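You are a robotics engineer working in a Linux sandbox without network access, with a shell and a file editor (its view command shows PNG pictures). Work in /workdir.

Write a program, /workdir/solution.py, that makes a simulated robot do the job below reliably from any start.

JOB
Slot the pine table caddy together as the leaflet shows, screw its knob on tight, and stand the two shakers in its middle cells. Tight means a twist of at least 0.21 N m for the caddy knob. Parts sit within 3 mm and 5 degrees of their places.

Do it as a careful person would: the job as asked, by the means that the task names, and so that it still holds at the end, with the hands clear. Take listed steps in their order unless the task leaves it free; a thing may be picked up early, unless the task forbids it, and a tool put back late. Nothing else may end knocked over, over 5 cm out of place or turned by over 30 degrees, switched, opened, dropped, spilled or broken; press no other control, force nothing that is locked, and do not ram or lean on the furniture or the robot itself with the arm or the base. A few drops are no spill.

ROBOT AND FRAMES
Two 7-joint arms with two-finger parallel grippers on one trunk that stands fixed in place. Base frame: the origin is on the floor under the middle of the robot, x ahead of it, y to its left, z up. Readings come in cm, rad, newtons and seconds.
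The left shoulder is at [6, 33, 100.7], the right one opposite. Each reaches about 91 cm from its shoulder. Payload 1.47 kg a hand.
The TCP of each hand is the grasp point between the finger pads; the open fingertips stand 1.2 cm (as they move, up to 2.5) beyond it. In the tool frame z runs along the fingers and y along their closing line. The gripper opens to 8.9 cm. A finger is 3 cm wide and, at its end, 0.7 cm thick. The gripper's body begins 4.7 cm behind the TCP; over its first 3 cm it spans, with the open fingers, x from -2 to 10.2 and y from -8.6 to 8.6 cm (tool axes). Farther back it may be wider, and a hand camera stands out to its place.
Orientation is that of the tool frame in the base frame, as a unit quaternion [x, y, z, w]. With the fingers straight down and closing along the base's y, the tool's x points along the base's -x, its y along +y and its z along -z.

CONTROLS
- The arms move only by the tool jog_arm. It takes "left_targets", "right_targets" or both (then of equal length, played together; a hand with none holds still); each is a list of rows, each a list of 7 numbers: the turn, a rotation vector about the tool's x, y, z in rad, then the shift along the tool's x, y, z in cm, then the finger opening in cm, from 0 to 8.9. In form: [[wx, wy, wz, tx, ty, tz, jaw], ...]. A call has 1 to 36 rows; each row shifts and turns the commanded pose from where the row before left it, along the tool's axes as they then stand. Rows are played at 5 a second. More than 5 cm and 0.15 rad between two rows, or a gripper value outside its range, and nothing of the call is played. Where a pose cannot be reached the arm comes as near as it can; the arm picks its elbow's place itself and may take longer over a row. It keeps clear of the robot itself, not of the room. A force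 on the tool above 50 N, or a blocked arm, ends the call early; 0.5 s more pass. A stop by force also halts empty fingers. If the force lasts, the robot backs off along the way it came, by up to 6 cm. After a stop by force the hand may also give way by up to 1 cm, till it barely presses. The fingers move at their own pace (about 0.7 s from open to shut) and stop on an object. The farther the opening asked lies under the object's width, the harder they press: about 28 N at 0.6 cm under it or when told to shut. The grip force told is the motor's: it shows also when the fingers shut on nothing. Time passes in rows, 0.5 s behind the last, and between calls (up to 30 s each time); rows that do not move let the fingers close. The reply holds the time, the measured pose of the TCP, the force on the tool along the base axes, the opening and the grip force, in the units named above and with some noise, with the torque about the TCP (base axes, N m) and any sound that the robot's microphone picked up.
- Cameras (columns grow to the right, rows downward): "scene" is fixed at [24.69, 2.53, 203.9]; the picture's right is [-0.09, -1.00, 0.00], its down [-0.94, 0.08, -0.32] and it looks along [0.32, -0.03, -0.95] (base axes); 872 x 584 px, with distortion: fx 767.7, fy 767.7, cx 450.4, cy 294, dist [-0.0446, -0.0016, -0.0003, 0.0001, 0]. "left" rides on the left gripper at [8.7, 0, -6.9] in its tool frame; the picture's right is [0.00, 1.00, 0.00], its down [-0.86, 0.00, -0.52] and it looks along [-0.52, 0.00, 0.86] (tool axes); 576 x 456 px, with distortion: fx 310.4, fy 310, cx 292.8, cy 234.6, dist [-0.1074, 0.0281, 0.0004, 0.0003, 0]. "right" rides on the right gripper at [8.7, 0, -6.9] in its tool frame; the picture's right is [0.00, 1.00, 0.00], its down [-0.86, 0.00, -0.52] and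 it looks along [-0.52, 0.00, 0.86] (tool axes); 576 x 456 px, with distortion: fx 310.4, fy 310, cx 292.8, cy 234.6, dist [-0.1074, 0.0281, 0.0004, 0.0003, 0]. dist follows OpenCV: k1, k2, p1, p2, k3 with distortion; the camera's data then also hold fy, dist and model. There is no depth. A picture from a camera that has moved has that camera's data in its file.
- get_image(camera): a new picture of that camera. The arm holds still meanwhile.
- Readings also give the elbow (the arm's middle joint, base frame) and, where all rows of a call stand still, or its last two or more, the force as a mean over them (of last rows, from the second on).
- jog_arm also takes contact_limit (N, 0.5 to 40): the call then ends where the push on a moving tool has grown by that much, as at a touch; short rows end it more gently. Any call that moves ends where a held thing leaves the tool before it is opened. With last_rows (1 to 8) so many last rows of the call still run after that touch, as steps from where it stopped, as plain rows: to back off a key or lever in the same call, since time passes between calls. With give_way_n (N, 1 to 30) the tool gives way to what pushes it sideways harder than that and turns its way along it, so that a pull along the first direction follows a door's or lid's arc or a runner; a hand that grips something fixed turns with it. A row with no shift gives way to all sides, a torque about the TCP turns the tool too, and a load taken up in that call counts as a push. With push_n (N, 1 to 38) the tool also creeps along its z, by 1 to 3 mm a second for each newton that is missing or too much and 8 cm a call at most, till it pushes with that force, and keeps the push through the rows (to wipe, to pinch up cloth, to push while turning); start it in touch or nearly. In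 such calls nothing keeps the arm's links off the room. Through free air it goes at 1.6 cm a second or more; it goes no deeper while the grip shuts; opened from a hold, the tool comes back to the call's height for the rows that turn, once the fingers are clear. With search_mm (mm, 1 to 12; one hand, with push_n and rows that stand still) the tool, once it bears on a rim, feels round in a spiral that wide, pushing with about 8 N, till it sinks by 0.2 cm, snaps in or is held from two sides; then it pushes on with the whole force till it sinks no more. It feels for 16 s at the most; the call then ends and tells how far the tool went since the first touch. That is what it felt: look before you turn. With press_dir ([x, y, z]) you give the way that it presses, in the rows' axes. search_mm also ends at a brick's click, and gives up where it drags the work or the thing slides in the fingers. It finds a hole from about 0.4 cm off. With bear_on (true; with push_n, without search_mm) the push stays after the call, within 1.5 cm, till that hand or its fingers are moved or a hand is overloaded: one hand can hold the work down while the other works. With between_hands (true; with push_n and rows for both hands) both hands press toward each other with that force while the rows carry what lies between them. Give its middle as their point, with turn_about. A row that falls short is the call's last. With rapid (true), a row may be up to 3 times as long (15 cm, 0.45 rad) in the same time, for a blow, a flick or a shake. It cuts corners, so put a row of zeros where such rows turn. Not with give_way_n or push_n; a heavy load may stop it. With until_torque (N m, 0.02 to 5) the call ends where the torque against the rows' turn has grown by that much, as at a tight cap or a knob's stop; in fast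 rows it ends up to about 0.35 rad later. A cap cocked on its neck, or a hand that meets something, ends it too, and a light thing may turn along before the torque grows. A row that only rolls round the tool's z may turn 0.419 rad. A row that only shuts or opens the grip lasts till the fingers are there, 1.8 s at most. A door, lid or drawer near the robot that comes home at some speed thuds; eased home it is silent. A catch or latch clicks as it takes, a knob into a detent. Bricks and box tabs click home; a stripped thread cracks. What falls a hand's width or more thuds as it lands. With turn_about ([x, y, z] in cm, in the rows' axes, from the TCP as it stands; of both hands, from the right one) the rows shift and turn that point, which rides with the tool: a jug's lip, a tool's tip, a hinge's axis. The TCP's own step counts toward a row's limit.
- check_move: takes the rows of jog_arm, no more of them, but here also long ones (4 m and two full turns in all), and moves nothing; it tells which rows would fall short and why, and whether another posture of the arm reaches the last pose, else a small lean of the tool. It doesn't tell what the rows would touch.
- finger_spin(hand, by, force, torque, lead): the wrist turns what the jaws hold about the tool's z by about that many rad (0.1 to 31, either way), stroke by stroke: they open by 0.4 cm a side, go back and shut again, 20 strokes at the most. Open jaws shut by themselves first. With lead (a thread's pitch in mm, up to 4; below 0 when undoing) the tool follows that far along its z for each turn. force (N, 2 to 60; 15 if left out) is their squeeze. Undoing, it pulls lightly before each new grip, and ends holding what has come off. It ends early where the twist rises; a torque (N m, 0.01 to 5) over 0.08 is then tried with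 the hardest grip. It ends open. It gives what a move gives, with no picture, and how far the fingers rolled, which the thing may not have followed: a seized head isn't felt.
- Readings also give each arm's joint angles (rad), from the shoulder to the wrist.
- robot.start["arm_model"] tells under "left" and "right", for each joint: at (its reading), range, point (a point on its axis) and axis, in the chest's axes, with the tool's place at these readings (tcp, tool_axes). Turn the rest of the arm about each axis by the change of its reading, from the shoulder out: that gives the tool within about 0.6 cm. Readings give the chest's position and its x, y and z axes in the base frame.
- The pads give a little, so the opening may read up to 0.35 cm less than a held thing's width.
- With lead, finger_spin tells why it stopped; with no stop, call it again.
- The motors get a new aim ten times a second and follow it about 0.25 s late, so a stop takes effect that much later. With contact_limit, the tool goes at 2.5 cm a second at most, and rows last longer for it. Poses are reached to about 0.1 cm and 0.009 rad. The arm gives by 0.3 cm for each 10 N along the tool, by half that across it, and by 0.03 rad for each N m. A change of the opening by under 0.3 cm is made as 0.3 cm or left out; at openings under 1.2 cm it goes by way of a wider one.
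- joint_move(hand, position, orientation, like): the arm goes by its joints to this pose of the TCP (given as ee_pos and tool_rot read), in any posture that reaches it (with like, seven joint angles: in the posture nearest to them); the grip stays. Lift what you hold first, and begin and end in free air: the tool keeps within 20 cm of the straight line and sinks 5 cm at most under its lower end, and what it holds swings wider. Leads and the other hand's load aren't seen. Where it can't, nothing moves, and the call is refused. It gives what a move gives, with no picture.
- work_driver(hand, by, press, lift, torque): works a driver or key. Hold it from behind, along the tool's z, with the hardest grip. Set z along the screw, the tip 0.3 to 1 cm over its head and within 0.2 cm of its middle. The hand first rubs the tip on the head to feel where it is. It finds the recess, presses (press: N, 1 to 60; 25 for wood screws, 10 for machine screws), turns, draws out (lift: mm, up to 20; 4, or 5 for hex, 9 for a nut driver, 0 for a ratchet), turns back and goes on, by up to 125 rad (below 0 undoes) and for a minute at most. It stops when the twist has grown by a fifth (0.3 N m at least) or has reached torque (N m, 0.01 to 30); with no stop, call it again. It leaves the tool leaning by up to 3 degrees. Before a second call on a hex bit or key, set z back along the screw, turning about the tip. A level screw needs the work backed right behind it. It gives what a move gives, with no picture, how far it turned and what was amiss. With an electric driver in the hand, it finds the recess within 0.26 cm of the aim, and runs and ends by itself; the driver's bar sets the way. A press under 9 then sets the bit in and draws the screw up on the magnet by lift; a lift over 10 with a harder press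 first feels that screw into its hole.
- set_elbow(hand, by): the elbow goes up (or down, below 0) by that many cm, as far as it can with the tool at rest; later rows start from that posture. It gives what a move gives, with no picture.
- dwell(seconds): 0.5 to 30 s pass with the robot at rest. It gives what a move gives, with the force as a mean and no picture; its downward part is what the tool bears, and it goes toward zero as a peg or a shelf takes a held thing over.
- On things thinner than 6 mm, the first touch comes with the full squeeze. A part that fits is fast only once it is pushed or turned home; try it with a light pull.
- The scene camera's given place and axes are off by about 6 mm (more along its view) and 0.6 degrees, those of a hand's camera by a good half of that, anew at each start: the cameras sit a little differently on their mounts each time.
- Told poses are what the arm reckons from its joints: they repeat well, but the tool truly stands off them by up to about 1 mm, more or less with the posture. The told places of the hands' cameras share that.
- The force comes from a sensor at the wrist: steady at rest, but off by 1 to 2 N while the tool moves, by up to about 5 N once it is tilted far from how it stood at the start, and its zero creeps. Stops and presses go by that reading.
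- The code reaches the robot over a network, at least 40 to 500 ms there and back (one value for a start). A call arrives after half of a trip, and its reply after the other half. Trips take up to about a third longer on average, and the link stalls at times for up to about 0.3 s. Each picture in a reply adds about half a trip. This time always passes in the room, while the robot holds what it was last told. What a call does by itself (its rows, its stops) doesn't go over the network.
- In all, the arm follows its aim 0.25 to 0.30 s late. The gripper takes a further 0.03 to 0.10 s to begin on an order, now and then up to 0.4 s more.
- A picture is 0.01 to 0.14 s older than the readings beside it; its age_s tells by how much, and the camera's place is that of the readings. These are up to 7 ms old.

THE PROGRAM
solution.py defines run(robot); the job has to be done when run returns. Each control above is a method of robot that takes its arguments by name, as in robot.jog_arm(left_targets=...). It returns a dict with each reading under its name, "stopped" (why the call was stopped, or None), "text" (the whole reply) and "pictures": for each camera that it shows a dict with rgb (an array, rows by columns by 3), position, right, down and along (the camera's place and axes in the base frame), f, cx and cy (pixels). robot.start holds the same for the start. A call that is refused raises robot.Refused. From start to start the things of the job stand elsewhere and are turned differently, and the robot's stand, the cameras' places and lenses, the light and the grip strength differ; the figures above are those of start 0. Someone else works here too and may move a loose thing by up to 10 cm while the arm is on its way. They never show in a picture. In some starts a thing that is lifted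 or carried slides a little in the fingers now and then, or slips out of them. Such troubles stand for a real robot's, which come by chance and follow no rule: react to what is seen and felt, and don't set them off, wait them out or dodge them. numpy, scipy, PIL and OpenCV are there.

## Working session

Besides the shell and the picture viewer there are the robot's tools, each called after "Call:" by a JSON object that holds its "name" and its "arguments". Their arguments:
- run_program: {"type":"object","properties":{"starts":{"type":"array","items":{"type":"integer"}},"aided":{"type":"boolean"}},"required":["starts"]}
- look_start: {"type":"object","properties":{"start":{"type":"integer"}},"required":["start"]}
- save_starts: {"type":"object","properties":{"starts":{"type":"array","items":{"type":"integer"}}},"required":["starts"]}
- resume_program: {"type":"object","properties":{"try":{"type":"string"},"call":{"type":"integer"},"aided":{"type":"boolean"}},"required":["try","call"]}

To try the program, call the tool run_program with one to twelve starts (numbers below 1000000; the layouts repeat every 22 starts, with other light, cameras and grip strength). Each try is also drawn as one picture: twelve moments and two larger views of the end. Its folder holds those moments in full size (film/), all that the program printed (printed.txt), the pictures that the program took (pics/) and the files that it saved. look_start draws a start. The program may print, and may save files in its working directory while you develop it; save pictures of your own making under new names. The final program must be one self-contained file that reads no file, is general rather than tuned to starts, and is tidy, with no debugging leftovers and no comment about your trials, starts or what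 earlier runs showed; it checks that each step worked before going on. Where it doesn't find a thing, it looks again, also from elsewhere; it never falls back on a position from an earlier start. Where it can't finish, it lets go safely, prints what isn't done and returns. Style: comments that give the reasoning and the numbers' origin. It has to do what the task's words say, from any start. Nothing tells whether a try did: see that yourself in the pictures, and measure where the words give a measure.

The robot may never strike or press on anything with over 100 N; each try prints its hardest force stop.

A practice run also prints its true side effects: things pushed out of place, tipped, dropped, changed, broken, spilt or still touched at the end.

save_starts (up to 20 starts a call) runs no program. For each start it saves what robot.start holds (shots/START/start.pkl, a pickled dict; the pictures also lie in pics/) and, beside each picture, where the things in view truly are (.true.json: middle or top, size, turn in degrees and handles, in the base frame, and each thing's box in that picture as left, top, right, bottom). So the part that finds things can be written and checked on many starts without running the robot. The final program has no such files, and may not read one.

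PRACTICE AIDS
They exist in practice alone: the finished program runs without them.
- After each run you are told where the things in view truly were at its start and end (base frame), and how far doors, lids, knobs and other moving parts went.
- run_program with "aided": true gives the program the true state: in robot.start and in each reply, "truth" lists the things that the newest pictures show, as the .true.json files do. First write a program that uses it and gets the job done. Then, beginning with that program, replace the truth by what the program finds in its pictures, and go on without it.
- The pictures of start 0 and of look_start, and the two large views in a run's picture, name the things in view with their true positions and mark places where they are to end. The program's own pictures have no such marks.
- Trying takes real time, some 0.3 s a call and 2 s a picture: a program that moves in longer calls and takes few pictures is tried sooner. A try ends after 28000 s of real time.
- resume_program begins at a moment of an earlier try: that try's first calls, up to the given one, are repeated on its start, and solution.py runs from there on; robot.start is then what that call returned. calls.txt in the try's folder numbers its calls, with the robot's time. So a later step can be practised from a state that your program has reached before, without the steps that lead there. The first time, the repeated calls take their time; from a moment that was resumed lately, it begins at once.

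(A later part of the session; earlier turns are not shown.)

```bash
cd /workdir; cat src/30_vision.py
```

```text
# ---------------------------------------------------------------- pictures

def sample(image, uv):
    """The image's values at sub-pixel places."""
    flat = uv.reshape(-1, 2).astype(np.float32)
    grid = np.pad(flat, ((0, -len(flat) % 256 + 256), (0, 0))).reshape(-1, 256, 2)
    values = cv2.remap(image, grid, None, cv2.INTER_LINEAR, borderMode=cv2.BORDER_REPLICATE)
    return values.reshape(-1, *image.shape[2:])[:len(flat)].reshape(uv.shape[:-1] + image.shape[2:])


def ramp(x, x0, x1):
    return np.clip((x - x0) / (x1 - x0), 0, 1)


def chroma(rgb):
    """Log ratios red/green and blue/green, which shadows hardly change."""
    log = np.log(cv2.GaussianBlur(rgb.astype(np.float32), (0, 0), 0.8) + 8)
    return log[..., 0] - log[..., 1], log[..., 2] - log[..., 1]


def white_balance(rgb):
    """Channel gains that bring the green cutting board to its usual colour."""
    u, v = chroma(rgb)
    green = (u < -0.08) & (v < -0.03) & (rgb[..., 1] > 50)
    if green.mean() < 0.02:
        return np.ones(3, np.float32)
    return (vec(125, 155, 132) / np.median(rgb[green], 0)).astype(np.float32)


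def classify(rgb):
    """Soft colour classes. Typical (u, v): cutting board (-.21, -.16), pine (.16...6, -.4...-.7),
    brass (.3, -1.35), the knob's wood (.6, -.47), steel, salt and racks (0, 0)."""
    u, v = chroma(rgb)
    bright = cv2.GaussianBlur(rgb.max(2).astype(np.float32), (0, 0), 0.8)
    grey = ramp(u, -0.17, -0.11) * ramp(u - 0.5 * v, 0.32, 0.2)
    return {"green": ramp(u, -0.07, -0.13) * ramp(v, 0.03, -0.03),
            "wood": ramp(u - 0.5 * v, 0.1, 0.25),
            "brass": ramp(-v - 1.2 * u, 0.3, 0.65),
            "red": ramp(u + 0.5 * v, 0.1, 0.26) * ramp(bright, 200, 150),
            "grey": grey,
            "spice": np.maximum(grey, ramp(bright, 110, 70)),
            "dark": ramp(bright, 110, 70)}


class View:
    """A picture with its camera: told pose, then the mount's error, then the arm's."""

    def __init__(self, picture, mount=None, blockers=()):
        self.rgb = np.asarray(picture["rgb"]).astype(np.float32)
        self.size = vec(self.rgb.shape[1], self.rgb.shape[0])
        self.focal = vec(picture["f"], picture.get("fy", picture["f"]))
        self.centre = vec(picture["cx"], picture["cy"])
        self.dist = np.array(picture.get("dist", np.zeros(5)), float)
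        u, _, v = np.linalg.svd(np.array([picture[k] for k in ("right", "down", "along")]).T)
        self.told = Frame(picture["position"], u @ v)
        self.mount, self.slack = mount or Frame(), Frame()
        self.blockers = list(blockers)
        self.gain, self._colours = white_balance(self.rgb), None
        smooth = cv2.GaussianBlur(self.rgb, (0, 0), 0.7)
        self.gx = cv2.Sobel(smooth, cv2.CV_32F, 1, 0, scale=1 / 8)
        self.gy = cv2.Sobel(smooth, cv2.CV_32F, 0, 1, scale=1 / 8)
        self.light = cv2.GaussianBlur(self.rgb.max(2), (0, 0), 4) + 30

    def colours(self):
        """How well each pixel fits each colour, from 0 to 1."""
        if self._colours is None:
            self._colours = classify(self.rgb * self.gain)
        return self._colours

    def camera(self):
        return self.told @ self.mount @ self.slack

    def project(self, points):
        p = self.camera().into(points)
        z = np.maximum(p[..., 2], 1e-3)
        x, y = np.clip(p[..., 0] / z, -2, 2), np.clip(p[..., 1] / z, -2, 2)
        k1, k2, p1, p2, k3 = self.dist
        r = x * x + y * y
        g = 1 + r * (k1 + r * (k2 + r * k3))
        bent = np.stack([x * g + 2 * p1 * x * y + p2 * (r + 2 * x * x),
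                         y * g + p1 * (r + 2 * y * y) + 2 * p2 * x * y], -1)
        return bent * self.focal + self.centre

    def shows(self, points, bodies=(), border=4):
        """Whether each point is in the picture and hidden by no body and no hand."""
        uv = self.project(points)
        seen = ((uv > border) & (uv < self.size - 1 - border)).all(-1)
        seen &= self.camera().into(points)[:, 2] > 2
        for body in [*self.blockers, *bodies]:
            if seen.any():
                seen[seen] = ~body.hides(self.camera().t, points[seen])
        return seen


# ---------------------------------------------------------------- fitting edges

class Edges:
    """The visible edge points of some bodies in one view, and the picture across them."""

    def __init__(self, view, bodies, others, span):
        self.view, self.bodies = view, bodies
        eye = view.camera().t
        points, tangents = zip(*(body.edges(eye) for body in bodies))
        own = np.vstack([body.world().into(p) for body, p in zip(bodies, points)])
        owner = np.repeat(np.arange(len(bodies)), list(map(len, points)))
        points, tangents = np.vstack(points), np.vstack(tangents)
        uv = view.project(points)
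        way = (view.project(points + 0.01 * tangents) - uv) / 0.01
        scale = view.focal[0] / norm(points - eye, axis=1)
        keep = norm(way, axis=1) > 0.3 * scale     # not seen end on
        keep[keep] = view.shows(points[keep], list(dict.fromkeys([*bodies, *others])))
        keep[keep] = self._alone(uv[keep], unit(way[keep]), scale[keep])
        self.own, self.owner = own[keep], owner[keep]
        self.uv, self.tangents = uv[keep], tangents[keep]
        way = unit(way[keep])
        self.normal = way[:, ::-1] * [1, -1]
        self.steps = np.arange(-span, span + 0.1, 0.5)
        self._scan(way)

    @staticmethod
    def _alone(uv, way, scale):
        """Parallel edges 0.6 to 2.5 px apart blur into one and would bias the fit."""
        alone = np.ones(len(uv), bool)
        if len(uv):
            radius = 0.25 * min(scale.max(), 30) + 2.5
            i, j = cKDTree(uv).query_pairs(radius, output_type="ndarray").T
            d = uv[j] - uv[i]
            across = np.abs(d[:, 0] * way[i, 1] - d[:, 1] * way[i, 0])
            clash = ((np.abs((way[i] * way[j]).sum(1)) > 0.97) & (across > 0.6) & (across < 2.5)
                     & (np.abs((d * way[i]).sum(1)) < 0.26 * scale[i]))
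            alone[i[clash]] = alone[j[clash]] = False
        return alone

    def _scan(self, way):
        view, n = self.view, self.normal
        line = self.uv[:, None] + self.steps[:, None] * n[:, None]
        gx, gy = (sum(sample(g, line + s * way[:, None]) for s in (-1, 1)) / 2
                  for g in (view.gx, view.gy))
        across = norm(gx * n[:, None, :1] + gy * n[:, None, 1:], axis=2)
        along = norm(gx * way[:, None, :1] + gy * way[:, None, 1:], axis=2)
        contrast = np.maximum(across - along, 0) / sample(view.light, line)
        # Saturating, so a faint edge of wood on wood counts nearly as much as a bright one.
        self.strength = contrast ** 2 / (contrast ** 2 + 0.03 ** 2)
        a, b, c = across[:, :-2], across[:, 1:-1], across[:, 2:]
        self.peak_strength = np.where((b > a) & (b >= c), self.strength[:, 1:-1], 0)
        vertex = np.clip((a - c) / np.minimum(a - 2 * b + c, -1e-6), -1, 1)     # of a parabola
        self.peak_at = self.steps[1:-1] + 0.25 * vertex

    def points(self):
        points = np.zeros_like(self.own)
        for i, body in enumerate(self.bodies):
            points[self.owner == i] = body.world().out(self.own[self.owner == i])
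        return points

    def shift(self, points):
        """How far each edge point has moved across its edge since the scan (px)."""
        return ((self.view.project(points) - self.uv) * self.normal).sum(1)

    def slopes(self, frames):
        """The shifts, and their derivatives by a nudge of each frame (6 columns a frame)."""
        view, points = self.view, self.points()
        shift = self.shift(points)
        g = np.stack([(self.shift(points + 0.01 * e) - shift) / 0.01 for e in np.eye(3)], 1)
        J = np.zeros((len(points), 6 * len(frames)))
        for k, frame in enumerate(frames):
            if frame is view.slack or frame is view.mount:
                pose, moves = view.camera(), -np.ones(len(points))
            else:
                riders = [i for i, b in enumerate(self.bodies) if frame in b.chain()]
                pose, moves = frame.world(), np.isin(self.owner, riders)
            if moves.any():
                turn = np.cross(points - pose.out(frame.pivot), g)
                J[:, 6 * k:6 * k + 6] = moves[:, None] * np.c_[g @ pose.R, turn @ pose.R]
        return shift, J

    def match(self, shift, blur):
        """Each point's soft match among the peaks near it: its miss (px) and its weight."""
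        miss = self.peak_at - shift[:, None]
        w = self.peak_strength * np.exp(-0.5 * (miss / blur) ** 2)
        total = w.sum(1)
        return (w * miss).sum(1) / (total + 1e-9), total / (total + 0.25)

    def agreement(self):
        """Each point's edge strength where the model puts it, from 0 to 1."""
        miss = self.peak_at - self.shift(self.points())[:, None]
        return (self.peak_strength * np.exp(-0.5 * (miss / 1.0) ** 2)).max(1, initial=0)


def sweep(views, bodies, others, frame, ranges, span=16):
    """Try a grid of nudges of one frame and keep the best; ranges: {axis: (half width, step)}."""
    axes = list(ranges)
    grids = [np.arange(-round(w / s), round(w / s) + 1) * s for w, s in ranges.values()]
    tries = np.array(list(itertools.product(*grids)))
    score = np.zeros(len(tries))
    for view in views:
        edges = Edges(view, bodies, others, span)
        shift, J = edges.slopes([frame])
        used = np.flatnonzero(np.abs(J).sum(1) > 0)
        if not len(used):
            continue
        used = used[::1 + len(used) // 500]
        ridge = cv2.GaussianBlur(edges.peak_strength[used].astype(np.float32), (13, 1), 2.0)
        ridge = np.pad(ridge, ((0, 0), (1, 1)))
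        at = (shift[used] + tries @ J[used][:, axes].T - edges.steps[0]) * 2
        at = np.clip(np.rint(at), 0, ridge.shape[1] - 1).astype(int)
        score += ridge[np.arange(len(used)), at].sum(1)
    d = np.zeros(6)
    d[axes] = tries[np.argmax(score - 1e-6 * np.abs(tries).sum(1))]
    frame.nudge(d)


def fit(views, bodies, others, free, blurs=(2.5, 1.5, 0.8), expected=None):
    """Adjust frames till the bodies' edges lie on the pictures' edges.

    free: {frame: six standard deviations (cm, rad) of its place and turn; 0 holds it}. A frame
    is drawn toward `expected[frame]`, else toward where it stood; a camera's error toward none.
    Returns {body: (mean agreement, number of points seen)}.
    """
    frames = list(free)
    sigma = np.concatenate([free[f] for f in frames] or [[]])
    active = sigma > 0
    cameras = [f for v in views for f in (v.mount, v.slack)]
    homes = [Frame() if f in cameras else Frame(f.t, f.R) for f in frames]
    homes = [(expected or {}).get(f, h) for f, h in zip(frames, homes)]
    for blur in blurs:
        scans = [Edges(v, bodies, others, 2.5 * blur + 2) for v in views]
        for _ in range(4 if frames else 0):
            off = np.concatenate([f.offset_from(h) for f, h in zip(frames, homes)])
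            A, b = np.diag(sigma[active] ** -2.0), -off[active] / sigma[active] ** 2
            for edges in scans:
                shift, J = edges.slopes(frames)
                miss, w = edges.match(shift, blur)
                # Neighbouring points share their errors, so each counts as good to about 1 px.
                J = J[:, active]
                A, b = A + J.T @ (w[:, None] * J), b + J.T @ (w * miss)
            step = np.zeros(len(sigma))
            step[active] = np.linalg.solve(A, b)
            for frame, d in zip(frames, step.reshape(-1, 6)):
                frame.nudge(d)
    owner = np.concatenate([e.owner for e in scans])
    agree = np.concatenate([e.agreement() for e in scans])
    return {body: (agree[owner == i].sum() / max(1, (owner == i).sum()), int((owner == i).sum()))
            for i, body in enumerate(bodies)}


def colour_match(views, body, others, unseen=0.0):
    """How well the body's colours show where it is believed to be. The worst patch counts most,
    but not alone, since metal takes on the colour of what it mirrors."""
    pose, scores = body.world(), []
    for colour, points, normals in body.patches:
        points, values = pose.out(points), []
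        for view in views:
            p = points[(unit(view.camera().t - points) * (normals @ pose.R.T)).sum(1) > 0.35]
            p = p[view.shows(p, [b for b in others if b is not body])]
            values += list(sample(view.colours()[colour], view.project(p)))
        if len(values) >= 4:
            scores.append(np.mean(values))
    return (2 * min(scores) + max(scores)) / 3 if scores else unseen


# ---------------------------------------------------------------- searching the table

class Plan:
    """A view redrawn from straight above, for any height, over the room the arms can reach.
    Edges that known things account for are dimmed, so that what is new stands out."""

    CELL, BINS = 0.2, 12
    X, Y = np.arange(30, 105, CELL), np.arange(-80, 80, CELL)
    MARGIN = 76     # cells; no template reaches farther than 15 cm from its middle

    def __init__(self, view, known=(), dimmed=0.3):
        self.view, self.eye, self.dimmed = view, view.camera().t, dimmed
        self.levels, self.maps = {}, {}
        edges = [body.edges(self.eye) for body in known] + [np.zeros((2, 0, 3))]
        points, tangents = map(np.vstack, zip(*edges))
        seen = view.shows(points, known)
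        self.old = points[seen], tangents[seen]

    def level(self, z):
        """For each cell at this height: its pixel, and whether the picture shows it."""
        if z not in self.levels:
            grid = np.stack(np.broadcast_arrays(self.X[2::5, None], self.Y[None, 2::5], z), -1)
            seen = self.view.shows(grid.reshape(-1, 3), border=0).reshape(grid.shape[:2])
            uv, seen = (cv2.resize(m.astype(np.float32), None, fx=5, fy=5)
                        for m in (self.view.project(grid), seen))
            self.levels[z] = uv, seen > 0.9
        return self.levels[z]

    def warp(self, image, z):
        return cv2.remap(image, self.level(z)[0], None, cv2.INTER_LINEAR)

    def slide(self, points, heights):
        """The points moved along their lines of sight to other heights."""
        ray = points - self.eye
        return self.eye + ray * (heights - self.eye[2]) / ray[..., 2:]

    def cells(self, z, points, tangents):
        """Where edge points show at a height: the number of their direction, and their cell."""
        flat = self.slide(points, z)
        way = heading(self.slide(points + 0.01 * tangents, z) - flat)
        i, j = (np.clip(np.rint((flat[..., k] - axis[0]) / self.CELL).astype(int), 0, len(axis) - 1)
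                for k, axis in enumerate((self.X, self.Y)))
        return np.rint(way * self.BINS / np.pi).astype(int) % self.BINS, i, j

    def explained(self, z):
        """For each direction, the cells in which a known thing has such an edge."""
        points, tangents = self.old
        cells = np.zeros((self.BINS, len(self.X), len(self.Y)), np.uint8)
        for step in (-0.15, 0.15):
            k, i, j = self.cells(z, points + step * tangents, tangents)
            cells[(k + [[-1], [0], [1]]) % self.BINS, i, j] = 1
        return np.array([cv2.dilate(layer, np.ones((5, 5))) for layer in cells]) > 0

    def colour(self, z, name):
        """A colour class, from 0 to 255."""
        if (z, name) not in self.maps:
            values = self.warp(self.view.colours()[name], z)
            self.maps[z, name] = (255 * values * self.level(z)[1]).astype(np.uint8)
        return self.maps[z, name]

    def edges(self, z):
        """For each direction, the edges that run that way, from 0 to 255."""
        if z not in self.maps:
            image = cv2.GaussianBlur(self.warp(self.view.rgb, z), (0, 0), 0.6)
            light = (self.warp(self.view.light, z) + 1) ** 2
            gy, gx = (cv2.Sobel(image, cv2.CV_32F, *d, scale=1 / 8) for d in ((1, 0), (0, 1)))
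            xx, xy, yy = ((a * b) @ np.ones(3, np.float32) / light
                          for a, b in ((gx, gx), (gx, gy), (gy, gy)))
            scale, layers = 255 * self.level(z)[1] / (xx + yy + 0.05 ** 2), []
            for k, old in enumerate(self.explained(z)):
                c, s = (float(f(k * np.pi / self.BINS)) for f in (np.cos, np.sin))
                along = np.maximum(c * c * xx + 2 * c * s * xy + s * s * yy, 0)
                layer = np.maximum(xx + yy - 6 * along, 0) * scale.astype(np.float32)
                layer = cv2.blur(layer, (3, 3))
                layer[old] *= self.dimmed
                layers.append(layer.astype(np.uint8))
            self.maps[z] = np.array(layers)
        return self.maps[z]

    def strength(self, z, points, tangents):
        """How well each set of edge points shows, from 0 to 1."""
        return self.edges(z)[self.cells(z, points, tangents)].mean(-1) / 255

    def search(self, marks, yaws, count):
        """The best places for a template, as (score, Frame)."""
        m = self.MARGIN
        rows, cols = len(self.X) - m, len(self.Y) - m
        best = best_yaw = np.zeros(((rows - m + 1) // 2, (cols - m + 1) // 2), np.float32)
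        for yaw in yaws:
            total, R = np.zeros_like(best), spin(yaw)
            for point, what, weight in marks:
                i, j = np.rint((R @ point)[:2] / self.CELL).astype(int)
                z = round(point[2] * 2) / 2
                layer = (self.colour(z, what) if isinstance(what, str) else
                         self.edges(z)[int(round((what + yaw) * self.BINS / np.pi)) % self.BINS])
                total += np.float32(weight / 255) * layer[m + i:rows + i:2, m + j:cols + j:2]
            best, best_yaw = np.maximum(best, total), np.where(total > best, yaw, best_yaw)
        found = []
        for _ in range(count):
            i, j = np.unravel_index(np.argmax(best), best.shape)
            place = Frame((self.X[m + 2 * i], self.Y[m + 2 * j], 0), spin(best_yaw[i, j]))
            found.append((best[i, j], place))
            best[max(i - 5, 0):i + 6, max(j - 5, 0):j + 6] = 0
        return found


def template(bodies):
    """How bodies that stand about the origin look from above, as marks (point, what, weight):
    `what` is a colour or an edge's direction. Edges weigh 1 in all, colours 0.4."""
    eye, colours, points, tangents = vec(0, 0, 5000), [], [], []
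    for body in bodies:
        pose = body.world()
        for shape in body.shapes:
            p, t = shape.edges(pose.into(eye))
            p, t = pose.out(p), t @ pose.R.T
            keep = (np.abs(t[:, 2]) < 0.8) & ~np.any([b.hides(eye, p) for b in bodies], 0)
            if isinstance(shape, Prism) and abs(pose.R[2]).max() > 0.999:
                keep &= p[:, 2] > p[:, 2].max() - 0.3   # only a face's upper edge always shows
            points.append(p[keep])
            tangents.append(t[keep])
        for colour, p, normals in body.patches:
            p = pose.out(p)[(normals @ pose.R.T)[:, 2] > 0.5]
            p = p[:: 1 + len(p) // 14]
            colours += [(q, colour, 1 / len(p)) for q in p]
    total = sum(weight for _, _, weight in colours)
    points, tangents = np.vstack(points), np.vstack(tangents)
    used = np.random.default_rng(0).permutation(len(points))[:110]
    return ([(q, colour, 0.4 * weight / total) for q, colour, weight in colours]
            + [(points[i], heading(tangents[i]), 1 / len(used)) for i in used])


def straight_edges(plans, z, heights, allowed):
    """Straight edges in space, 11 cm long, that all plans show at height z: the best first, each
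    as a Frame with x along it. An edge from one plan is slid along its lines of sight to suit
    the other plans."""
    xs, found = np.linspace(-5.5, 5.5, 23), []
    pairs = np.array([p for p in itertools.product(heights, heights) if abs(p[0] - p[1]) < 8])
    for own in plans:
        marks = [(vec(x, 0, z), 0.0, 1 / len(xs)) for x in xs]
        for _, place in own.search(marks, np.arange(0, np.pi, 2 * DEG), 80):
            ends = own.slide(place.out([(xs[0], 0, z), (xs[-1], 0, z)]), pairs[..., None])
            middle, span = ends.mean(1), ends[:, 1] - ends[:, 0]
            points = middle[:, None] + xs[:, None] / 11 * span[:, None]
            scores = sum(plan.strength(z, points, span[:, None]) for plan in plans)
            scores = scores * allowed(middle)
            best = np.argmax(scores)
            found.append((scores[best], Frame(middle[best], swing(EX, unit(span[best])))))
    edges = []
    for score, edge in sorted(found, key=lambda hit: -hit[0]):
        ends = edge.out([-4 * EX, 4 * EX])
        if score and all(np.any(np.abs(e.into(ends)) > (12, 0.6, 1.0)) for e in edges):
            edges.append(edge)
    return edges


def board_along(edge, board, plans, z):
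    """The best pose for a board that has this as a long edge of one face, as (score, pose)."""
    shape, (_, half, height) = board.shapes[0], board.high
    face = np.flatnonzero(shape.points[:, 1] > half - 0.01)[::3]
    shifts, best = np.arange(-8, 8.1, 0.3)[:, None] * EX, (-1, None)
    rims = TAB * (board.shapes is SIDE_RAIL), height
    for rim, roll in itertools.product(rims, range(0, 360, 12)):
        plane = edge @ Frame(R=rot(EX * roll * DEG)) @ Frame(-rim * EZ)
        points = plane.out(shape.points[face] * [1, 0, 1] + shifts[:, None])
        facing = np.array([unit(plan.eye - edge.t) @ plane.R[:, 1] for plan in plans])
        weights = np.minimum(np.abs(facing) / 0.4, 1)       # a face seen edge on tells nothing
        scores = sum(w * plan.strength(z, points, shape.tangents[face] @ plane.R.T)
                     for w, plan in zip(weights, plans)) / (weights.sum() + 0.5)
        if scores.max() > best[0]:
            behind = -np.sign(facing.sum()) * half * EY
            best = scores.max(), plane @ Frame(shifts[np.argmax(scores)] + behind)
    return best
```

```bash
cd /workdir; cat src/40_scene.py
```

```text
# ---------------------------------------------------------------- what is where

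# How far a fit may move things, as standard deviations (cm, rad).
UPRIGHT = vec(0.5, 0.5, 0.15, 0, 0, 3 * DEG)
LOOSE = vec(0.5, 0.5, 0.5, 6 * DEG, 6 * DEG, 6 * DEG)
ARM_ERROR = vec(0.05, 0.05, 0.05, 0.001, 0.001, 0.001)
MOUNT_ERROR = vec(0.5, 0.5, 0.5, 0.01, 0.01, 0.01)
SHOWN = 0.3     # things that are there score 0.4 to 0.8 in a picture, look-alikes under 0.25


def is_turned(body):
    return isinstance(body.shapes[0], Turned)


def lean(body):
    return angle_between(body.world().R[:, 2], EZ)


def stands(body):
    return lean(body) < 25 * DEG


def lying(body, height):
    """A turned body on its side about the origin, its top toward x, on a face at this height.
    The knob's bulb is thicker than its foot; a shaker's cap is thinner than its glass."""
    tilt, middle = (86, 1.42) if body.shapes is KNOB else (92, 1.9)
    R = rot(EY * tilt * DEG)
    return Frame(EZ * (height + middle) - R @ body.pivot, R)


class Scene:
    """The program's belief about the table, kept up to date from pictures."""

    def __init__(self):
        self.mat = Body("cutting board", MAT)
        # The leaflet leans back from just behind the cutting board; the hands stay out of there.
        steps = [block(x, 60, -45, 45, -2, z) for x, z in ((19, 6), (22, 14), (25, 27))]
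        self.backdrop = Body("leaflet", steps, parent=self.mat)
        self.floor = new_floor()
        self.long_rack, long_boards = new_rack("long rack", 19, 15.6, [
            ("side rail", SIDE_RAIL, -6), ("side rail", SIDE_RAIL, 0),
            ("middle rail", MIDDLE_RAIL, 6)])
        self.short_rack, self.cross_boards = new_rack("short rack", 11, 19.2, [
            ("cross board", CROSS_BOARD, y) for y in (7.8, 2.6, -2.6, -7.8)])
        self.side_rails, self.middle_rail = long_boards[:2], long_boards[2]
        self.boards = long_boards + self.cross_boards
        self.knob = new_knob()
        self.shakers = [new_shaker(), new_shaker()]
        self.known = []     # the bodies that have been found
        self.missed = collections.defaultdict(list)     # where each got lost, then where it wasn't
        self.scores = {}    # for the last fit: {body: (agreement of its edges, points seen)}

    def top(self):
        """Height of the cutting board's top."""
        return self.mat.t[2]

    def support(self, point):
        """Height of what is under a point: the caddy's floor, the cutting board or the table."""
        on_mat, on_floor = ((np.abs(b.world().into(point)) < b.high)[:2].all()
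                            for b in (self.mat, self.floor))
        return self.top() + (FLOOR_THICK if on_floor else 0 if on_mat else -MAT_THICK)

    def family(self, body):
        """A body and all that rides with it."""
        return [b for b in dict.fromkeys([body, *self.boards, self.knob, *self.shakers])
                if body in b.chain()]

    def besides(self, bodies):
        return [b for b in self.known if b not in bodies]

    def forget(self, body):
        if body in self.known:
            self.missed[body].append(body.middle())
        self.known = self.besides(self.family(body))

    def room(self, points, ignore=()):
        """Each point's distance from the table and all that is on it."""
        table = points[:, 2] - self.top() + MAT_THICK + 100 * (self.mat in ignore)
        bodies = [b for b in [*self.known, self.backdrop] if b not in ignore]
        return np.min([table, *(body.distance(points) for body in bodies)], 0)

    def clearance(self, balls, ignore=()):
        return (self.room(balls[:, :3], ignore) - balls[:, 3]).min(initial=np.inf)

    # -- fitting

    def lay(self, body):
        """Give a lying turned body the height and slant at which it rests on what is under it."""
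        pose, shape = body.world(), body.shapes[0]
        h = np.linspace(0.4, shape.h[-1] - 0.4, 15)
        drops, half = np.arange(1.5, -3.0, -0.04), shape.radius(h)[:, None] / 2
        centres = pose.out(h[:, None] * EZ)[:, None] + drops[:, None] * EZ
        # Only its underside is tested: what it merely lies against doesn't carry it.
        room = self.room((centres - half[..., None] * EZ).reshape(-1, 3), [body])
        touch = room.reshape(len(h), -1) < half
        touch[:, -1] = True
        z = centres[np.arange(len(h)), touch.argmax(1), 2]
        # It lies on the two points, one each side of its middle, that hold the middle highest.
        middle = body.pivot[2]
        slopes = [(z[i], (z[j] - z[i]) / (h[j] - h[i]), h[i])
                  for i in range(8) for j in range(8, 15)]
        height, slope = max((z0 + slope * (middle - h0), slope) for z0, slope, h0 in slopes)
        R = spin(heading(pose.R[:, 2])) @ rot(EY * np.arccos(np.clip(slope, -0.6, 0.6)))
        body.put(Frame(np.r_[body.middle()[:2], height] - R @ body.pivot, R))

    def settle(self, body, views, wide=1.0):
        """Fit a body and what rides with it to the views; returns how well it shows (0 to 1)."""
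        group = self.family(body)
        others, shift = self.besides(group), (wide, 0.125)
        if body.tipped:
            sweep(views, group, others, body, {0: shift, 1: shift, 2: shift}, 24)
            sweep(views, group, others, body, {k: (9 * DEG, 1.5 * DEG) for k in (3, 4, 5)})
            free = LOOSE
        elif stands(body):
            turn = {} if is_turned(body) else {5: (3 * DEG, 0.75 * DEG)}
            sweep(views, group, others, body, {0: shift, 1: shift, 2: (0.3, 0.3), **turn}, 24)
            free = UPRIGHT
        else:
            for _ in range(2):      # its own x axis points down
                self.lay(body)
                sweep(views, group, others, body, {1: shift, 2: shift, 3: (12 * DEG, 3 * DEG)}, 24)
            self.lay(body)
            free = vec(0.1, 0.5, 0.5, 6 * DEG, 1.5 * DEG, 0)
        self.adjust(views, group, {body: free})
        return self.judge(group, views)

    def adjust(self, views, bodies, free, blurs=(2, 1.2, 0.8)):
        """Fit the bodies to the views; those that ride with another keep within their play."""
        riders = [b for b in bodies if b.home]
        self.scores = fit(views, bodies, self.known, {**{b: b.play for b in riders}, **free}, blurs,
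                          {b: b.home for b in riders if b not in free})

    def judge(self, bodies, views):
        """One figure for the edges (of the last fit) and the colours of some bodies."""
        seen = sum(self.scores[b][1] for b in bodies)
        edges = sum(self.scores[b][0] * self.scores[b][1] for b in bodies) / (seen + 10)
        shown = [b for b in bodies if self.scores[b][1] > 0.1 * seen] or bodies
        colours = np.mean([colour_match(views, b, self.known) for b in shown])
        return edges * max(ramp(colours, 0.15, 0.6), ramp(edges, 0.5, 0.8))

    def calibrate(self, views):
        """Find the cameras' mounting errors: all views have to show the same rigid things.
        Returns how well the floor, and the worst board in each rack, then fit."""
        roots = [self.mat, self.floor, self.long_rack, self.short_rack]
        bodies = sum(map(self.family, roots), [])
        for view in views:
            ranges = {2: (1.2, 0.3), 3: (0.05, 0.005), 4: (0.05, 0.005)}
            sweep([view], bodies, [], view.slack, ranges, 24)
            fit([view], bodies, [], {view.slack: 2 * MOUNT_ERROR}, (3, 1.5))
        free = {**{v.mount: MOUNT_ERROR for v in views}, **{v.slack: ARM_ERROR for v in views},
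                **{b: UPRIGHT * [1, 1, 4, 1, 1, 1] for b in roots}}
        self.adjust(views, bodies, free, (1.5,))
        for view in views:
            view.slack.put(Frame())
        self.adjust(views, bodies, free)
        self.mat.t[2] = self.floor.t[2]     # the floor's edges are the sharper ones
        return {root: min(self.scores[b][0] for b in self.family(root)[1:] or [root])
                for root in roots[1:]}

    # -- searching

    def find_mat(self, views):
        """The green rectangle; the height at which it has its true size is its height."""
        green = np.any([Plan(view).colour(75.0, "green") > 127 for view in views], 0)
        mask = cv2.morphologyEx(green.astype(np.uint8), cv2.MORPH_OPEN, np.ones((3, 3)))
        # Things that stand on the board cut its green into pieces, so join these first.
        _, labels, stats, _ = cv2.connectedComponentsWithStats(cv2.dilate(mask, np.ones((15, 15))))
        if len(stats) < 2:
            return False
        i, j = np.nonzero(mask * (labels == 1 + np.argmax(stats[1:, cv2.CC_STAT_AREA])))
        corners = cv2.boxPoints(cv2.minAreaRect(np.c_[Plan.X[i], Plan.Y[j]].astype(np.float32)))
        short, long = sorted([corners[1] - corners[0], corners[2] - corners[1]], key=norm)
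        scale = norm(short) / 33
        if not (0.8 < scale < 1.25 and abs(norm(long) - 72) < 12):
            return False
        eye = np.mean([v.camera().t for v in views], 0)
        self.mat.put(Frame(eye + (np.r_[corners.mean(0), 75.0] - eye) / scale,
                           spin(wrap(heading(short), np.pi))))
        self.known = [self.mat]
        sweep(views, [self.mat], [], self.mat, {1: (2, 0.2), 2: (2.4, 0.2)})
        # The cameras aren't calibrated yet, so each view may be off by their mounting error.
        free = {self.mat: UPRIGHT * [4, 4, 20, 1, 1, 1], **{v.slack: MOUNT_ERROR for v in views}}
        return fit(views, [self.mat], [], free, (5, 3, 2, 1))[self.mat][0] > SHOWN

    def rests(self, body):
        """The usual ways for a body to rest: (pose about the origin, yaws, whether aslant)."""
        top = self.top()
        if is_turned(body):
            return [(Frame(EZ * top), [0.0], False), (Frame(EZ * (top - MAT_THICK)), [0.0], False),
                    (lying(body, top - MAT_THICK / 2), np.arange(0, 360, 10) * DEG, False)]
        board, period = body in self.boards, 360 if body is self.long_rack else 180
        return [(Frame(EZ * (top + RACK_BASE * board)), np.arange(0, period, 4) * DEG, board)]

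    def rests_after_fall(self, body):
        """What has fallen may also be on a rack, in the caddy or on top of it, and aslant."""
        def resting(turn, z, step):
            R = rot(turn * DEG)
            pose = Frame(EZ * (self.top() + z) - R @ body.pivot, R)
            return pose, np.arange(0, 360, step) * DEG, True

        if body in self.boards:
            flat = [resting(90 * EX, z + body.high[1], 4) for z in (0, 1.8, 6.7)]
            return flat + [resting(0 * EX, 7 + body.pivot[2], 4)]
        top, yaws = self.top(), np.arange(0, 360, 10) * DEG
        return ([(Frame(EZ * (top + FLOOR_THICK)), [0.0], False), resting(180 * EY, 4.5, 360)]
                + [(lying(body, top + z), yaws, False) for z in (1.3, 7)]
                + [resting(tilt * EY, z, 10) for tilt in (30, 60, 120, 150) for z in (4, 7)])

    def near_mat(self, points, body):
        """Whether the body could have come to lie there. The table's front edge, which looks like
        a board, is 3 to 5 cm before the cutting board's."""
        x, y, _ = self.mat.into(points).T
        return (x > (-16 if body in self.boards else -22)) & (x < 16.5) & (np.abs(y) < 62)

    def possible(self, body):
        """Whether the body would rest on something near the cutting board, and be in nothing."""
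        pose, ignore = body.world(), [self.mat, self.backdrop, *self.family(body)]
        if body.tipped:
            rests = -0.6 < self.clearance(pose.carry(body.balls), ignore[1:]) < 0.8
        else:
            standing = is_turned(body) and stands(body)
            rests = not standing or abs(pose.t[2] - self.support(pose.t)) < 0.8
        # Boards are thinner than the overlap that is let pass, so their middle line is tested too.
        core = pose.out(body.pivot + np.linspace(-0.7, 0.7, 9)[:, None] * EX * body.high)
        return (rests and self.near_mat(body.middle(), body)
                and (self.room(core, ignore) < 0.15).mean() < 0.4
                and self.clearance(pose.carry(body.balls), ignore) > -1.05)

    def unlikely(self, body):
        """What is taken off a body's score for being far from where it got lost, or at a place
        where a closer look has already failed to show it."""
        lost, *wrong = [norm((body.middle() - place)[:2]) for place in self.missed[body]] or [0]
        return 0.004 * max(lost - 10, 0) + 0.08 * sum(distance < 3 for distance in wrong)

    def novelty(self, body, plans):
        """The share of the body's edges in the pictures that no known thing accounts for."""
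        new = total = 1e-9
        for plan in plans:
            edges, z = Edges(plan.view, self.family(body), self.known, 3), round(self.top())
            old = plan.explained(z)[plan.cells(z, edges.points(), edges.tangents)]
            new, total = new + edges.agreement() @ ~old, total + edges.agreement().sum()
        return new / total

    def find(self, body, views, fallen=False):
        """Search the views for a body, fitting the best few places. Returns how well it shows."""
        # A board's long edges fit many things, so more is asked of it.
        needed = SHOWN * (1.3 if body in self.boards else 1)
        best = -np.inf, 0.0, body.world(), False
        self.forget(body)
        body.home, plans = None, [Plan(view, self.known) for view in views]
        for pose, body.tipped in self.candidates(body, views, fallen):
            body.put(pose)
            score = self.settle(body, views, 1.2 if fallen and is_turned(body) else 0.6)
            if score > max(needed, best[0]) and self.possible(body):
                # A rack that is mistaken by one slot fits well, but for one board.
                fits = [self.scores[b] for b in self.family(body)]
                gaps = sum(seen > 80 and agreement < 0.12 for agreement, seen in fits)
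                rank = 0.5 ** gaps * score * (0.4 + 0.6 * self.novelty(body, plans))
                rank -= self.unlikely(body)
                if rank > best[0]:
                    best = rank, score, body.world(), body.tipped
            if best[0] > 0.5:
                break
        rank, score, pose, body.tipped = best
        body.put(pose)
        self.known += self.family(body) if score else []
        return max(rank, 0.01) if score else 0.0

    def candidates(self, body, views, fallen):
        """Likely poses for a body, each with whether it is aslant; the usual ones come first."""
        yield from self.places(body, views, self.rests(body))
        if body in self.boards or fallen and is_turned(body):
            yield from self.places(body, views, self.rests_after_fall(body))
        if body in self.boards:
            yield from self.leanings(body, views)

    def places(self, body, views, rests):
        """Poses for a body by templates of its rests, seen from above."""
        hits, queue = [[] for _ in rests], []
        for view in views:
            plan = Plan(view, self.known)
            for (rest, yaws, _), found in zip(rests, hits):
                body.put(rest)
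                for score, place in plan.search(template(self.family(body)), yaws, 25):
                    body.put(place @ rest)
                    found.append((score - self.unlikely(body), place))
        for (rest, _, body.tipped), found in zip(rests, hits):
            places = []
            for score, place in sorted(found, key=lambda hit: -hit[0]):
                body.put(place @ rest)
                new = all(np.greater(place.apart(p), (1.0, 20 * DEG)).any() for p in places)
                if new and len(places) < 4 and (
                        self.near_mat(body.middle(), body) if body.tipped else self.possible(body)):
                    queue.append((0.3 * len(places) - score, body.world(), body.tipped))
                    places.append(place)
        return [entry[1:] for entry in sorted(queue, key=lambda entry: entry[0])[:16]]

    def leanings(self, board, views):
        """Poses for a board that leans in any way: straight edges that nothing accounts for are
        sought near where it got lost, then its outline along them."""
        z, lost = round(self.top()) + 3, self.missed[board][0]
        plans = [Plan(view, self.known, 0) for view in views]
        edges = straight_edges(plans, z, self.top() + np.arange(-0.6, 13, 0.4), lambda p: (
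            self.near_mat(p, board) & (norm((p - lost)[:, :2], axis=1) < 28)))
        hits = []
        for score, pose in (board_along(edge, board, plans, z) for edge in edges[:40]):
            if -2 < self.clearance(pose.carry(board.balls), [self.backdrop]) < 2:
                hits.append((score, pose))
        return [(pose, True) for _, pose in sorted(hits, key=lambda hit: -hit[0])[:10]]
```

```bash
cd /workdir; cat src/50_arm.py
```

```text
# ---------------------------------------------------------------- the arms

# From the arm model: TCP to wrist along and across the tool; the two long links, and how far
# each is kinked from the axis that it rolls about.
HAND_LENGTH, WRIST_OFFSET = 24.7, 7.6
UPPER_ARM, FOREARM, KINKS = 29.77, 35.12, vec(10.2, 12.7) * DEG
STRETCH = UPPER_ARM + FOREARM - 1.5     # the elbow is never made quite straight
CAMERA = vec(8.7, 0, -6.9)              # in the tool frame
CAMERA_TILT = 31 * DEG                  # the tool's tilt at which the camera looks straight down
SLIDE = vec(0.4, 0.03, 0.4, 0.5 * DEG, 5 * DEG, 0.5 * DEG)  # of a thing between the pads
ROLL = vec(0, 0, 0, 2 * DEG, 0, 2 * DEG)                    # a thick thing may also roll there


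class Dropped(Trouble):
    """A held thing has left the fingers."""

    def __init__(self, body):
        super().__init__(f"the {body.name} slipped out of the fingers")
        self.body = body


class Refusal(Trouble):
    """The robot didn't take an order."""


class Arm:
    def __init__(self, robot, side):
        self.robot, self.side, self.sign = robot, side, 1 if side == "left" else -1
        start = robot.start
        model = start["arm_model"][side]
        chest = Frame(start["chest position"], np.array(start["chest axes"]).T)
        self.q0, self.limits = np.array(model["at"]), np.array(model["range"]).T
        self.joints, self.axes = chest.out(model["point"]), unit(model["axis"] @ chest.R.T)
        self.tool0 = chest @ Frame(model["tcp"], np.array(model["tool_axes"]).T)
        self.shoulder = self.joints[0]
        aside = self.shoulder + vec(44, 16 * self.sign, 0)     # beside the work, above all of it
        self.rest = Frame(aside, tool_axes(self.azimuth(aside), 15 * DEG))
        self.tool, self.mount = Frame(), Frame()    # measured pose; the camera's mounting error
        self.pinch = Frame(parent=self.tool)        # a held thing rides with this and may slide
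        self.held, self.other = None, None
        self.taken_at = None                        # the tool's pose when it took what it holds
        self.jaw, self.jaw_sent = OPEN, None        # the opening asked for
        self.read(start)

    def read(self, reply):
        turn = Rotation.from_quat(reply[self.side + "_tool_rot"]).as_matrix()
        self.tool.put(Frame(reply[self.side + "_ee_pos"], turn))
        self.q = np.array(reply[self.side + "_joint angles"])
        self.gap = reply[self.side + "_finger_gap"]
        self.force = np.array(reply[self.side + "_wrist_force"])

    # -- what the arm can reach

    def links(self, q):
        """The tool's pose, and each joint's axis and place."""
        link, axes, points = Frame(), [], []
        for joint, axis, angle in zip(self.joints, self.axes, q - self.q0):
            axes.append(link.R @ axis)
            points.append(link.out(joint))
            R = rot(axis * angle)
            link = link @ Frame(joint - R @ joint, R)
        return link @ self.tool0, np.array(axes), np.array(points)

    def solve(self, pose):
        """Joint angles, elbow and wrist for a pose (or a stack), with the elbow straight up. The
        wrist is bent down or sideways if that takes at most 2 rad of forearm roll, else up."""
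        down, up = self._solve(pose, 1), self._solve(pose, -1)
        return [np.where(np.abs(down[0][..., 4:5]) < 2, a, b) for a, b in zip(down, up)]

    def posture(self, pose):
        return self.solve(pose)[0]

    def _solve(self, pose, bend):
        x, z = pose.R[..., 0], pose.R[..., 2]
        flange = pose.t - HAND_LENGTH * z - self.shoulder
        offset = square_to(unit(flange * [1, 1, 0]) + EZ, z)
        for _ in range(5):      # the wrist's place and the forearm's direction depend on each other
            wrist = flange - WRIST_OFFSET * offset
            cosine = (dot(wrist, wrist) - UPPER_ARM ** 2 - FOREARM ** 2) / (2 * UPPER_ARM * FOREARM)
            elbow = np.arccos(np.clip(cosine, -1, 1))
            lift = (np.arccos(unit(wrist)[..., 2]) - KINKS[0]
                    - np.arctan2(FOREARM * np.sin(elbow), UPPER_ARM + FOREARM * np.cos(elbow)))
            elbow += KINKS.sum()
            ahead, pitch = unit(wrist * [1, 1, 0]), (lift + elbow)[..., None]
            forearm = np.sin(pitch) * ahead + np.cos(pitch) * EZ
            offset = unit(offset + 2 * bend * square_to(forearm, z))
        under = np.cos(pitch) * ahead - np.sin(pitch) * EZ
        mirror = -self.sign
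        q = np.stack([mirror * heading(ahead), lift, 0 * lift, elbow,
                      mirror * angle_about(forearm, under, bend * square_to(z, forearm)),
                      bend * np.arccos(np.clip(dot(forearm, z), -1, 1)),
                      mirror * angle_about(z, offset, x)], -1)
        upper = lift[..., None] + KINKS[0]
        return (q, self.shoulder + UPPER_ARM * (np.sin(upper) * ahead + np.cos(upper) * EZ),
                self.shoulder + wrist)

    def follow(self, q, poses):
        """The joint angles after a path, or None if it comes near a joint's limit or a straight
        wrist, where the arm would wind itself up. The arm moves its joints as little as it can."""
        weights = vec(1, 1, 1, 30, 30, 30)      # 1 rad counts as 30 cm
        low, high = self.limits + [[0.12], [-0.12]]
        for pose in [*poses, poses[-1]]:
            now, axes, points = self.links(q)
            J = (np.c_[np.cross(axes, now.t - points), axes] * weights).T
            miss = weights * np.r_[pose.t - now.t, rotvec(pose.R @ now.R.T)]
            q = q + J.T @ np.linalg.solve(J @ J.T + 0.3 * np.eye(6), miss)
            if abs(q[5]) < 0.15 or np.any((q < low) | (q > high)):
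                return None
        return q

    def azimuth(self, point):
        return heading(point - self.shoulder)

    def spare(self, pose):
        """How much farther (cm) the arm could stretch at this pose."""
        z = pose.R[..., 2]
        flange = pose.t - HAND_LENGTH * z - self.shoulder
        return STRETCH - norm(flange - WRIST_OFFSET * square_to(flange, z), axis=-1)

    def twist(self, pose):
        """How far the hand is turned from having its camera on the side away from the shoulder."""
        return wrap(heading(np.cross(EZ, pose.R[:, 1])) - self.azimuth(pose.t))

    def strain(self, poses, rise=0.0):
        """How awkward each pose and the way up from it are for this arm; infinite if too much."""
        low = poses if isinstance(poses, Frame) else stack(poses)
        both = stack([low, low.moved(EZ * np.reshape(rise, (-1, 1)))])
        (q, _, wrist), spare = self.solve(both), self.spare(both)
        roll, bend, turn = q[..., 4], q[..., 5], q[..., 6]
        camera_up, fingers_up = low.R[:, 2, 0], low.R[:, 2, 2]
        # How far hand and wrist reach toward the other arm's half of the table.
        crossing = (0.02 * np.maximum(10 - self.sign * low.t[:, 1], 0)
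                    + 0.08 * np.maximum(5 - self.sign * wrist[..., 1], 0))
        cost = (0.025 * np.maximum(7 - spare, 0) ** 2 + (turn / 1.9) ** 4 + 0.25 * roll ** 2
                + 3 * (bend < 0) + (0.35 / np.maximum(np.abs(bend), 0.17)) ** 3
                + (1 + fingers_up) ** 2 + crossing)
        bad = ((spare < -0.3) | (np.abs(turn) > 2.6) | (np.abs(bend) < 0.12) | (bend < -1.4)
               | (q[..., 3] > 2.9) | (camera_up < -0.6) | (fingers_up > 0.1))
        return np.where(bad, np.inf, cost).max(0)

    def path(self, a, b):
        """Close poses from a to b, turning the way that keeps the last joint within its range."""
        yaws = [self.azimuth(p.t) + self.twist(p) for p in (a, b)]
        a, b = (Frame(p.t, spin(-yaw) @ p.R) for p, yaw in zip((a, b), yaws))
        distance, angle = a.apart(b)
        n = int(max(distance / 1.5, angle / (6 * DEG), abs(yaws[1] - yaws[0]) / (6 * DEG))) + 1
        poses = [(a.toward(b, s), yaws[0] + s * (yaws[1] - yaws[0]))
                 for s in np.arange(1, n + 1) / n]
        return [self.leaned(Frame(p.t, spin(yaw) @ p.R)) for p, yaw in poses]

    def leaned(self, pose):
        """The pose, leaned toward the shoulder as far as it takes to bring it within reach."""
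        axis = spin(self.azimuth(pose.t)) @ -EY
        for _ in range(40):
            if self.spare(pose) >= -0.3:
                break
            pose = Frame(pose.t, rot(axis * DEG) @ pose.R)
        return pose

    def balls(self, *poses, gap=None):
        """Hand, wrist and forearm as balls in the base frame: at these poses, or as they are."""
        hand = hand_balls(round(self.gap if gap is None else gap, 1))
        elbows, wrists = self.solve(stack(poses))[1:] if poses else self.links(self.q)[2][3:5, None]
        forearm = [np.c_[wrists + s * (elbows - wrists), np.full(len(wrists), radius)]
                   for s, radius in ((0, 6.5), (0.25, 5.5), (0.5, 5.5), (0.75, 5.5))]
        return np.vstack([pose.carry(hand) for pose in poses or [self.tool]] + forearm)

    def load(self, *poses):
        """The held thing as balls: with the tool at these poses, or as it is."""
        if not self.held:
            return np.zeros((0, 4))
        return np.vstack([(pose @ self.in_hand()).carry(self.held.balls)
                          for pose in poses or [self.tool]])

    def sag(self):
        """How far the held thing can sink unnoticed. It can slide as far as the pads overlap it,
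        and a board that is held off its middle then also swings, so that one end droops."""
        if not self.held or is_turned(self.held):
            return 1.2 if self.held else 0.0
        lever = norm((self.held.middle() - self.pinch.world().t)[:2])
        return 3.0 + 2 * min(lever, 2.2)

    def swept(self, *poses, gap=None):
        """The room to keep free for the arm and for its load, which may have slid down."""
        load = self.load(*poses)
        return np.vstack([self.balls(*poses, gap=gap), load, load - vec(0, 0, self.sag(), 0)])

    def over_source(self, height):
        """The tool's pose over where the load came from, with its underside at this height."""
        low = (self.load(self.taken_at) @ vec(0, 0, 1, -1)).min()
        return self.taken_at.moved(EZ * (height - low))

    def in_hand(self):
        return self.pinch @ self.held

    def leeway(self):
        """How far a fit may move the held thing between the pads, as standard deviations."""
        free = SLIDE + ROLL * (self.gap > 1.5)
        if is_turned(self.held):    # a turn about its own axis doesn't show
            free[3:] *= 1 - self.held.R[:, 2] ** 2
        return free

    # -- moving

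    def call(self, control, **arguments):
        try:
            reply = getattr(self.robot, control)(**arguments)
        except self.robot.Refused as refusal:
            raise Refusal(f"{control} was refused: {refusal}") from None
        self.read(reply)
        self.other.read(reply)
        stopped = reply["stopped"] or ""
        if "left the tool" in stopped and control == "jog_arm":
            self.call("dwell", seconds=0.6)     # the fingers need that long to close on nothing
        for arm in (self, self.other):
            if arm.held and arm.gap < 0.25:
                raise Dropped(arm.let_go())
        return stopped

    def play(self, rows, **options):
        """Play rows of (turn, shift); returns why they were stopped, if they were."""
        if self.jaw != self.jaw_sent:       # a row of its own lasts till the fingers are there
            rows = [np.zeros(6), *rows]
        rows, self.jaw_sent = [[*map(float, row), float(self.jaw)] for row in rows], self.jaw
        for first in range(0, len(rows), 36):
            targets = {self.side + "_targets": rows[first:first + 36]}
            stopped = self.call("jog_arm", **targets, **options)
            if stopped:
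                return stopped
        return ""

    def rows(self, leg, pace):
        """Rows along a list of poses, starting and ending gently."""
        turn = 0.1 if self.held else 0.14       # a row may turn 0.15 rad
        effort = np.cumsum([0] + [max(np.divide(a.apart(b), (pace, turn))) + 1e-9
                                  for a, b in zip(leg, leg[1:])])
        full = int(np.ceil(effort[-1] - 1.25))
        steps = [0.5] + [1] * full + [0.5, 0.25] if effort[-1] > 0.6 else [1]
        marks = np.interp(np.cumsum(steps) / sum(steps) * effort[-1], effort, np.arange(len(leg)))
        index = np.minimum(marks.astype(int), len(leg) - 2)
        poses = [leg[0]] + [leg[i].toward(leg[i + 1], m - i) for i, m in zip(index, marks)]
        moves = [a.inverse() @ b for a, b in zip(poses, poses[1:])]
        return [np.r_[rotvec(move.R), move.t] for move in moves]

    def move(self, *legs, pace=None, **options):
        """Go through poses, or lists of poses that are passed without slowing down."""
        rows, at = [], self.tool.world()
        for leg in legs:
            leg = [at, *(leg if isinstance(leg, list) else [leg])]
            rows += self.rows(leg, pace or (3.0 if self.held else 4.5))
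            at = leg[-1]
        # A row at rest lets the arm, which follows 0.3 s late, arrive before it is read.
        return self.play(rows + [np.zeros(6)], **options)

    def go(self, *legs, **options):
        """A move through free air that has to arrive."""
        goal = legs[-1][-1] if isinstance(legs[-1], list) else legs[-1]
        for legs in (legs, [goal]):
            force = self.force
            stopped = self.move(*legs, **options)
            if self.at(goal) and "passed its limit" not in stopped:
                return
            push = self.force - force
            if norm(push) > 7:      # tilting the hand changes the reading by 5 N at most
                self.move(self.tool.moved(2 * unit(push)), pace=1)
            if norm(push) > 7 or "passed its limit" in stopped:
                raise Trouble(f"the {self.side} hand met something")
            if not self.at(goal, 3, 6 * DEG):
                break
        raise Trouble(f"the {self.side} hand didn't arrive: {stopped or 'it fell short'}")

    def at(self, pose, distance=0.35, angle=1.3 * DEG):
        return np.all(np.less(self.tool.apart(pose), (distance, angle)))

    def feel(self, goal, force, pace=0.3, enough=0.0):
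        """Go straight on till something resists; returns how much of the way is left.

        The force reading wavers while the tool moves, so a stop with more than `enough` of
        the way left counts only if a second try gets no farther.
        """
        way, left = unit(goal.t - self.tool.t), np.inf
        for _ in range(5):
            stopped = self.move(goal, pace=pace, contact_limit=force)
            before, left = left, (goal.t - self.tool.t) @ way
            if not stopped or left <= enough or before - left < 0.1:
                break
        return left

    def swing_to(self, pose, like=None):
        """Go by the joints, as a rule into the elbow-up posture; only for poses in free air."""
        like = self.posture(pose) if like is None else like
        self.call("joint_move", hand=self.side, position=pose.t.tolist(), like=like.tolist(),
                  orientation=Rotation.from_matrix(pose.R).as_quat().tolist())

    def busy(self):
        return self.held or self.jaw == 0

    def set_jaw(self, opening):
        self.jaw, self.jaw_sent = opening, None
        self.play([])

    def hold(self, body, point):
        """Note that the body is in the fingers, which touch it round this point."""
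        pose = body.world()
        self.pinch.put(Frame(point, self.tool.R), self.tool)
        body.put(pose, self.pinch)
        self.pinch.t[1] = 0     # the fingers have centred it
        if body.shapes is SHAKER:   # and they turn a cylinder square to them
            R = swing(body.R[:, 2], square_to(body.R[:, 2], EY))
            body.t, body.R = R @ body.t, R @ body.R
        self.held, self.taken_at = body, self.tool.world()
        body.home, body.tipped = None, False

    def let_go(self):
        body, self.held = self.held, None
        body.put(body.world())
        return body

    def look(self):
        picture = self.robot.get_image(camera=self.side)["pictures"][self.side]
        hands = [Body("hand", hand_shapes(round(arm.gap, 1)), arm.tool.t, arm.tool.R)
                 for arm in (self, self.other)]
        return View(picture, self.mount, hands)


def camera_pose(target, yaw, slope, distance, raised=0.0):
    """The tool pose that puts the camera `distance` from a target, seeing it `slope` from the
    vertical toward `yaw`, and `raised` above the picture's middle, clear of the fingers."""
    R = tool_axes(yaw, CAMERA_TILT + slope - raised)
    return Frame(target - distance * tool_axes(yaw, slope)[:, 2] - R @ CAMERA, R)
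```

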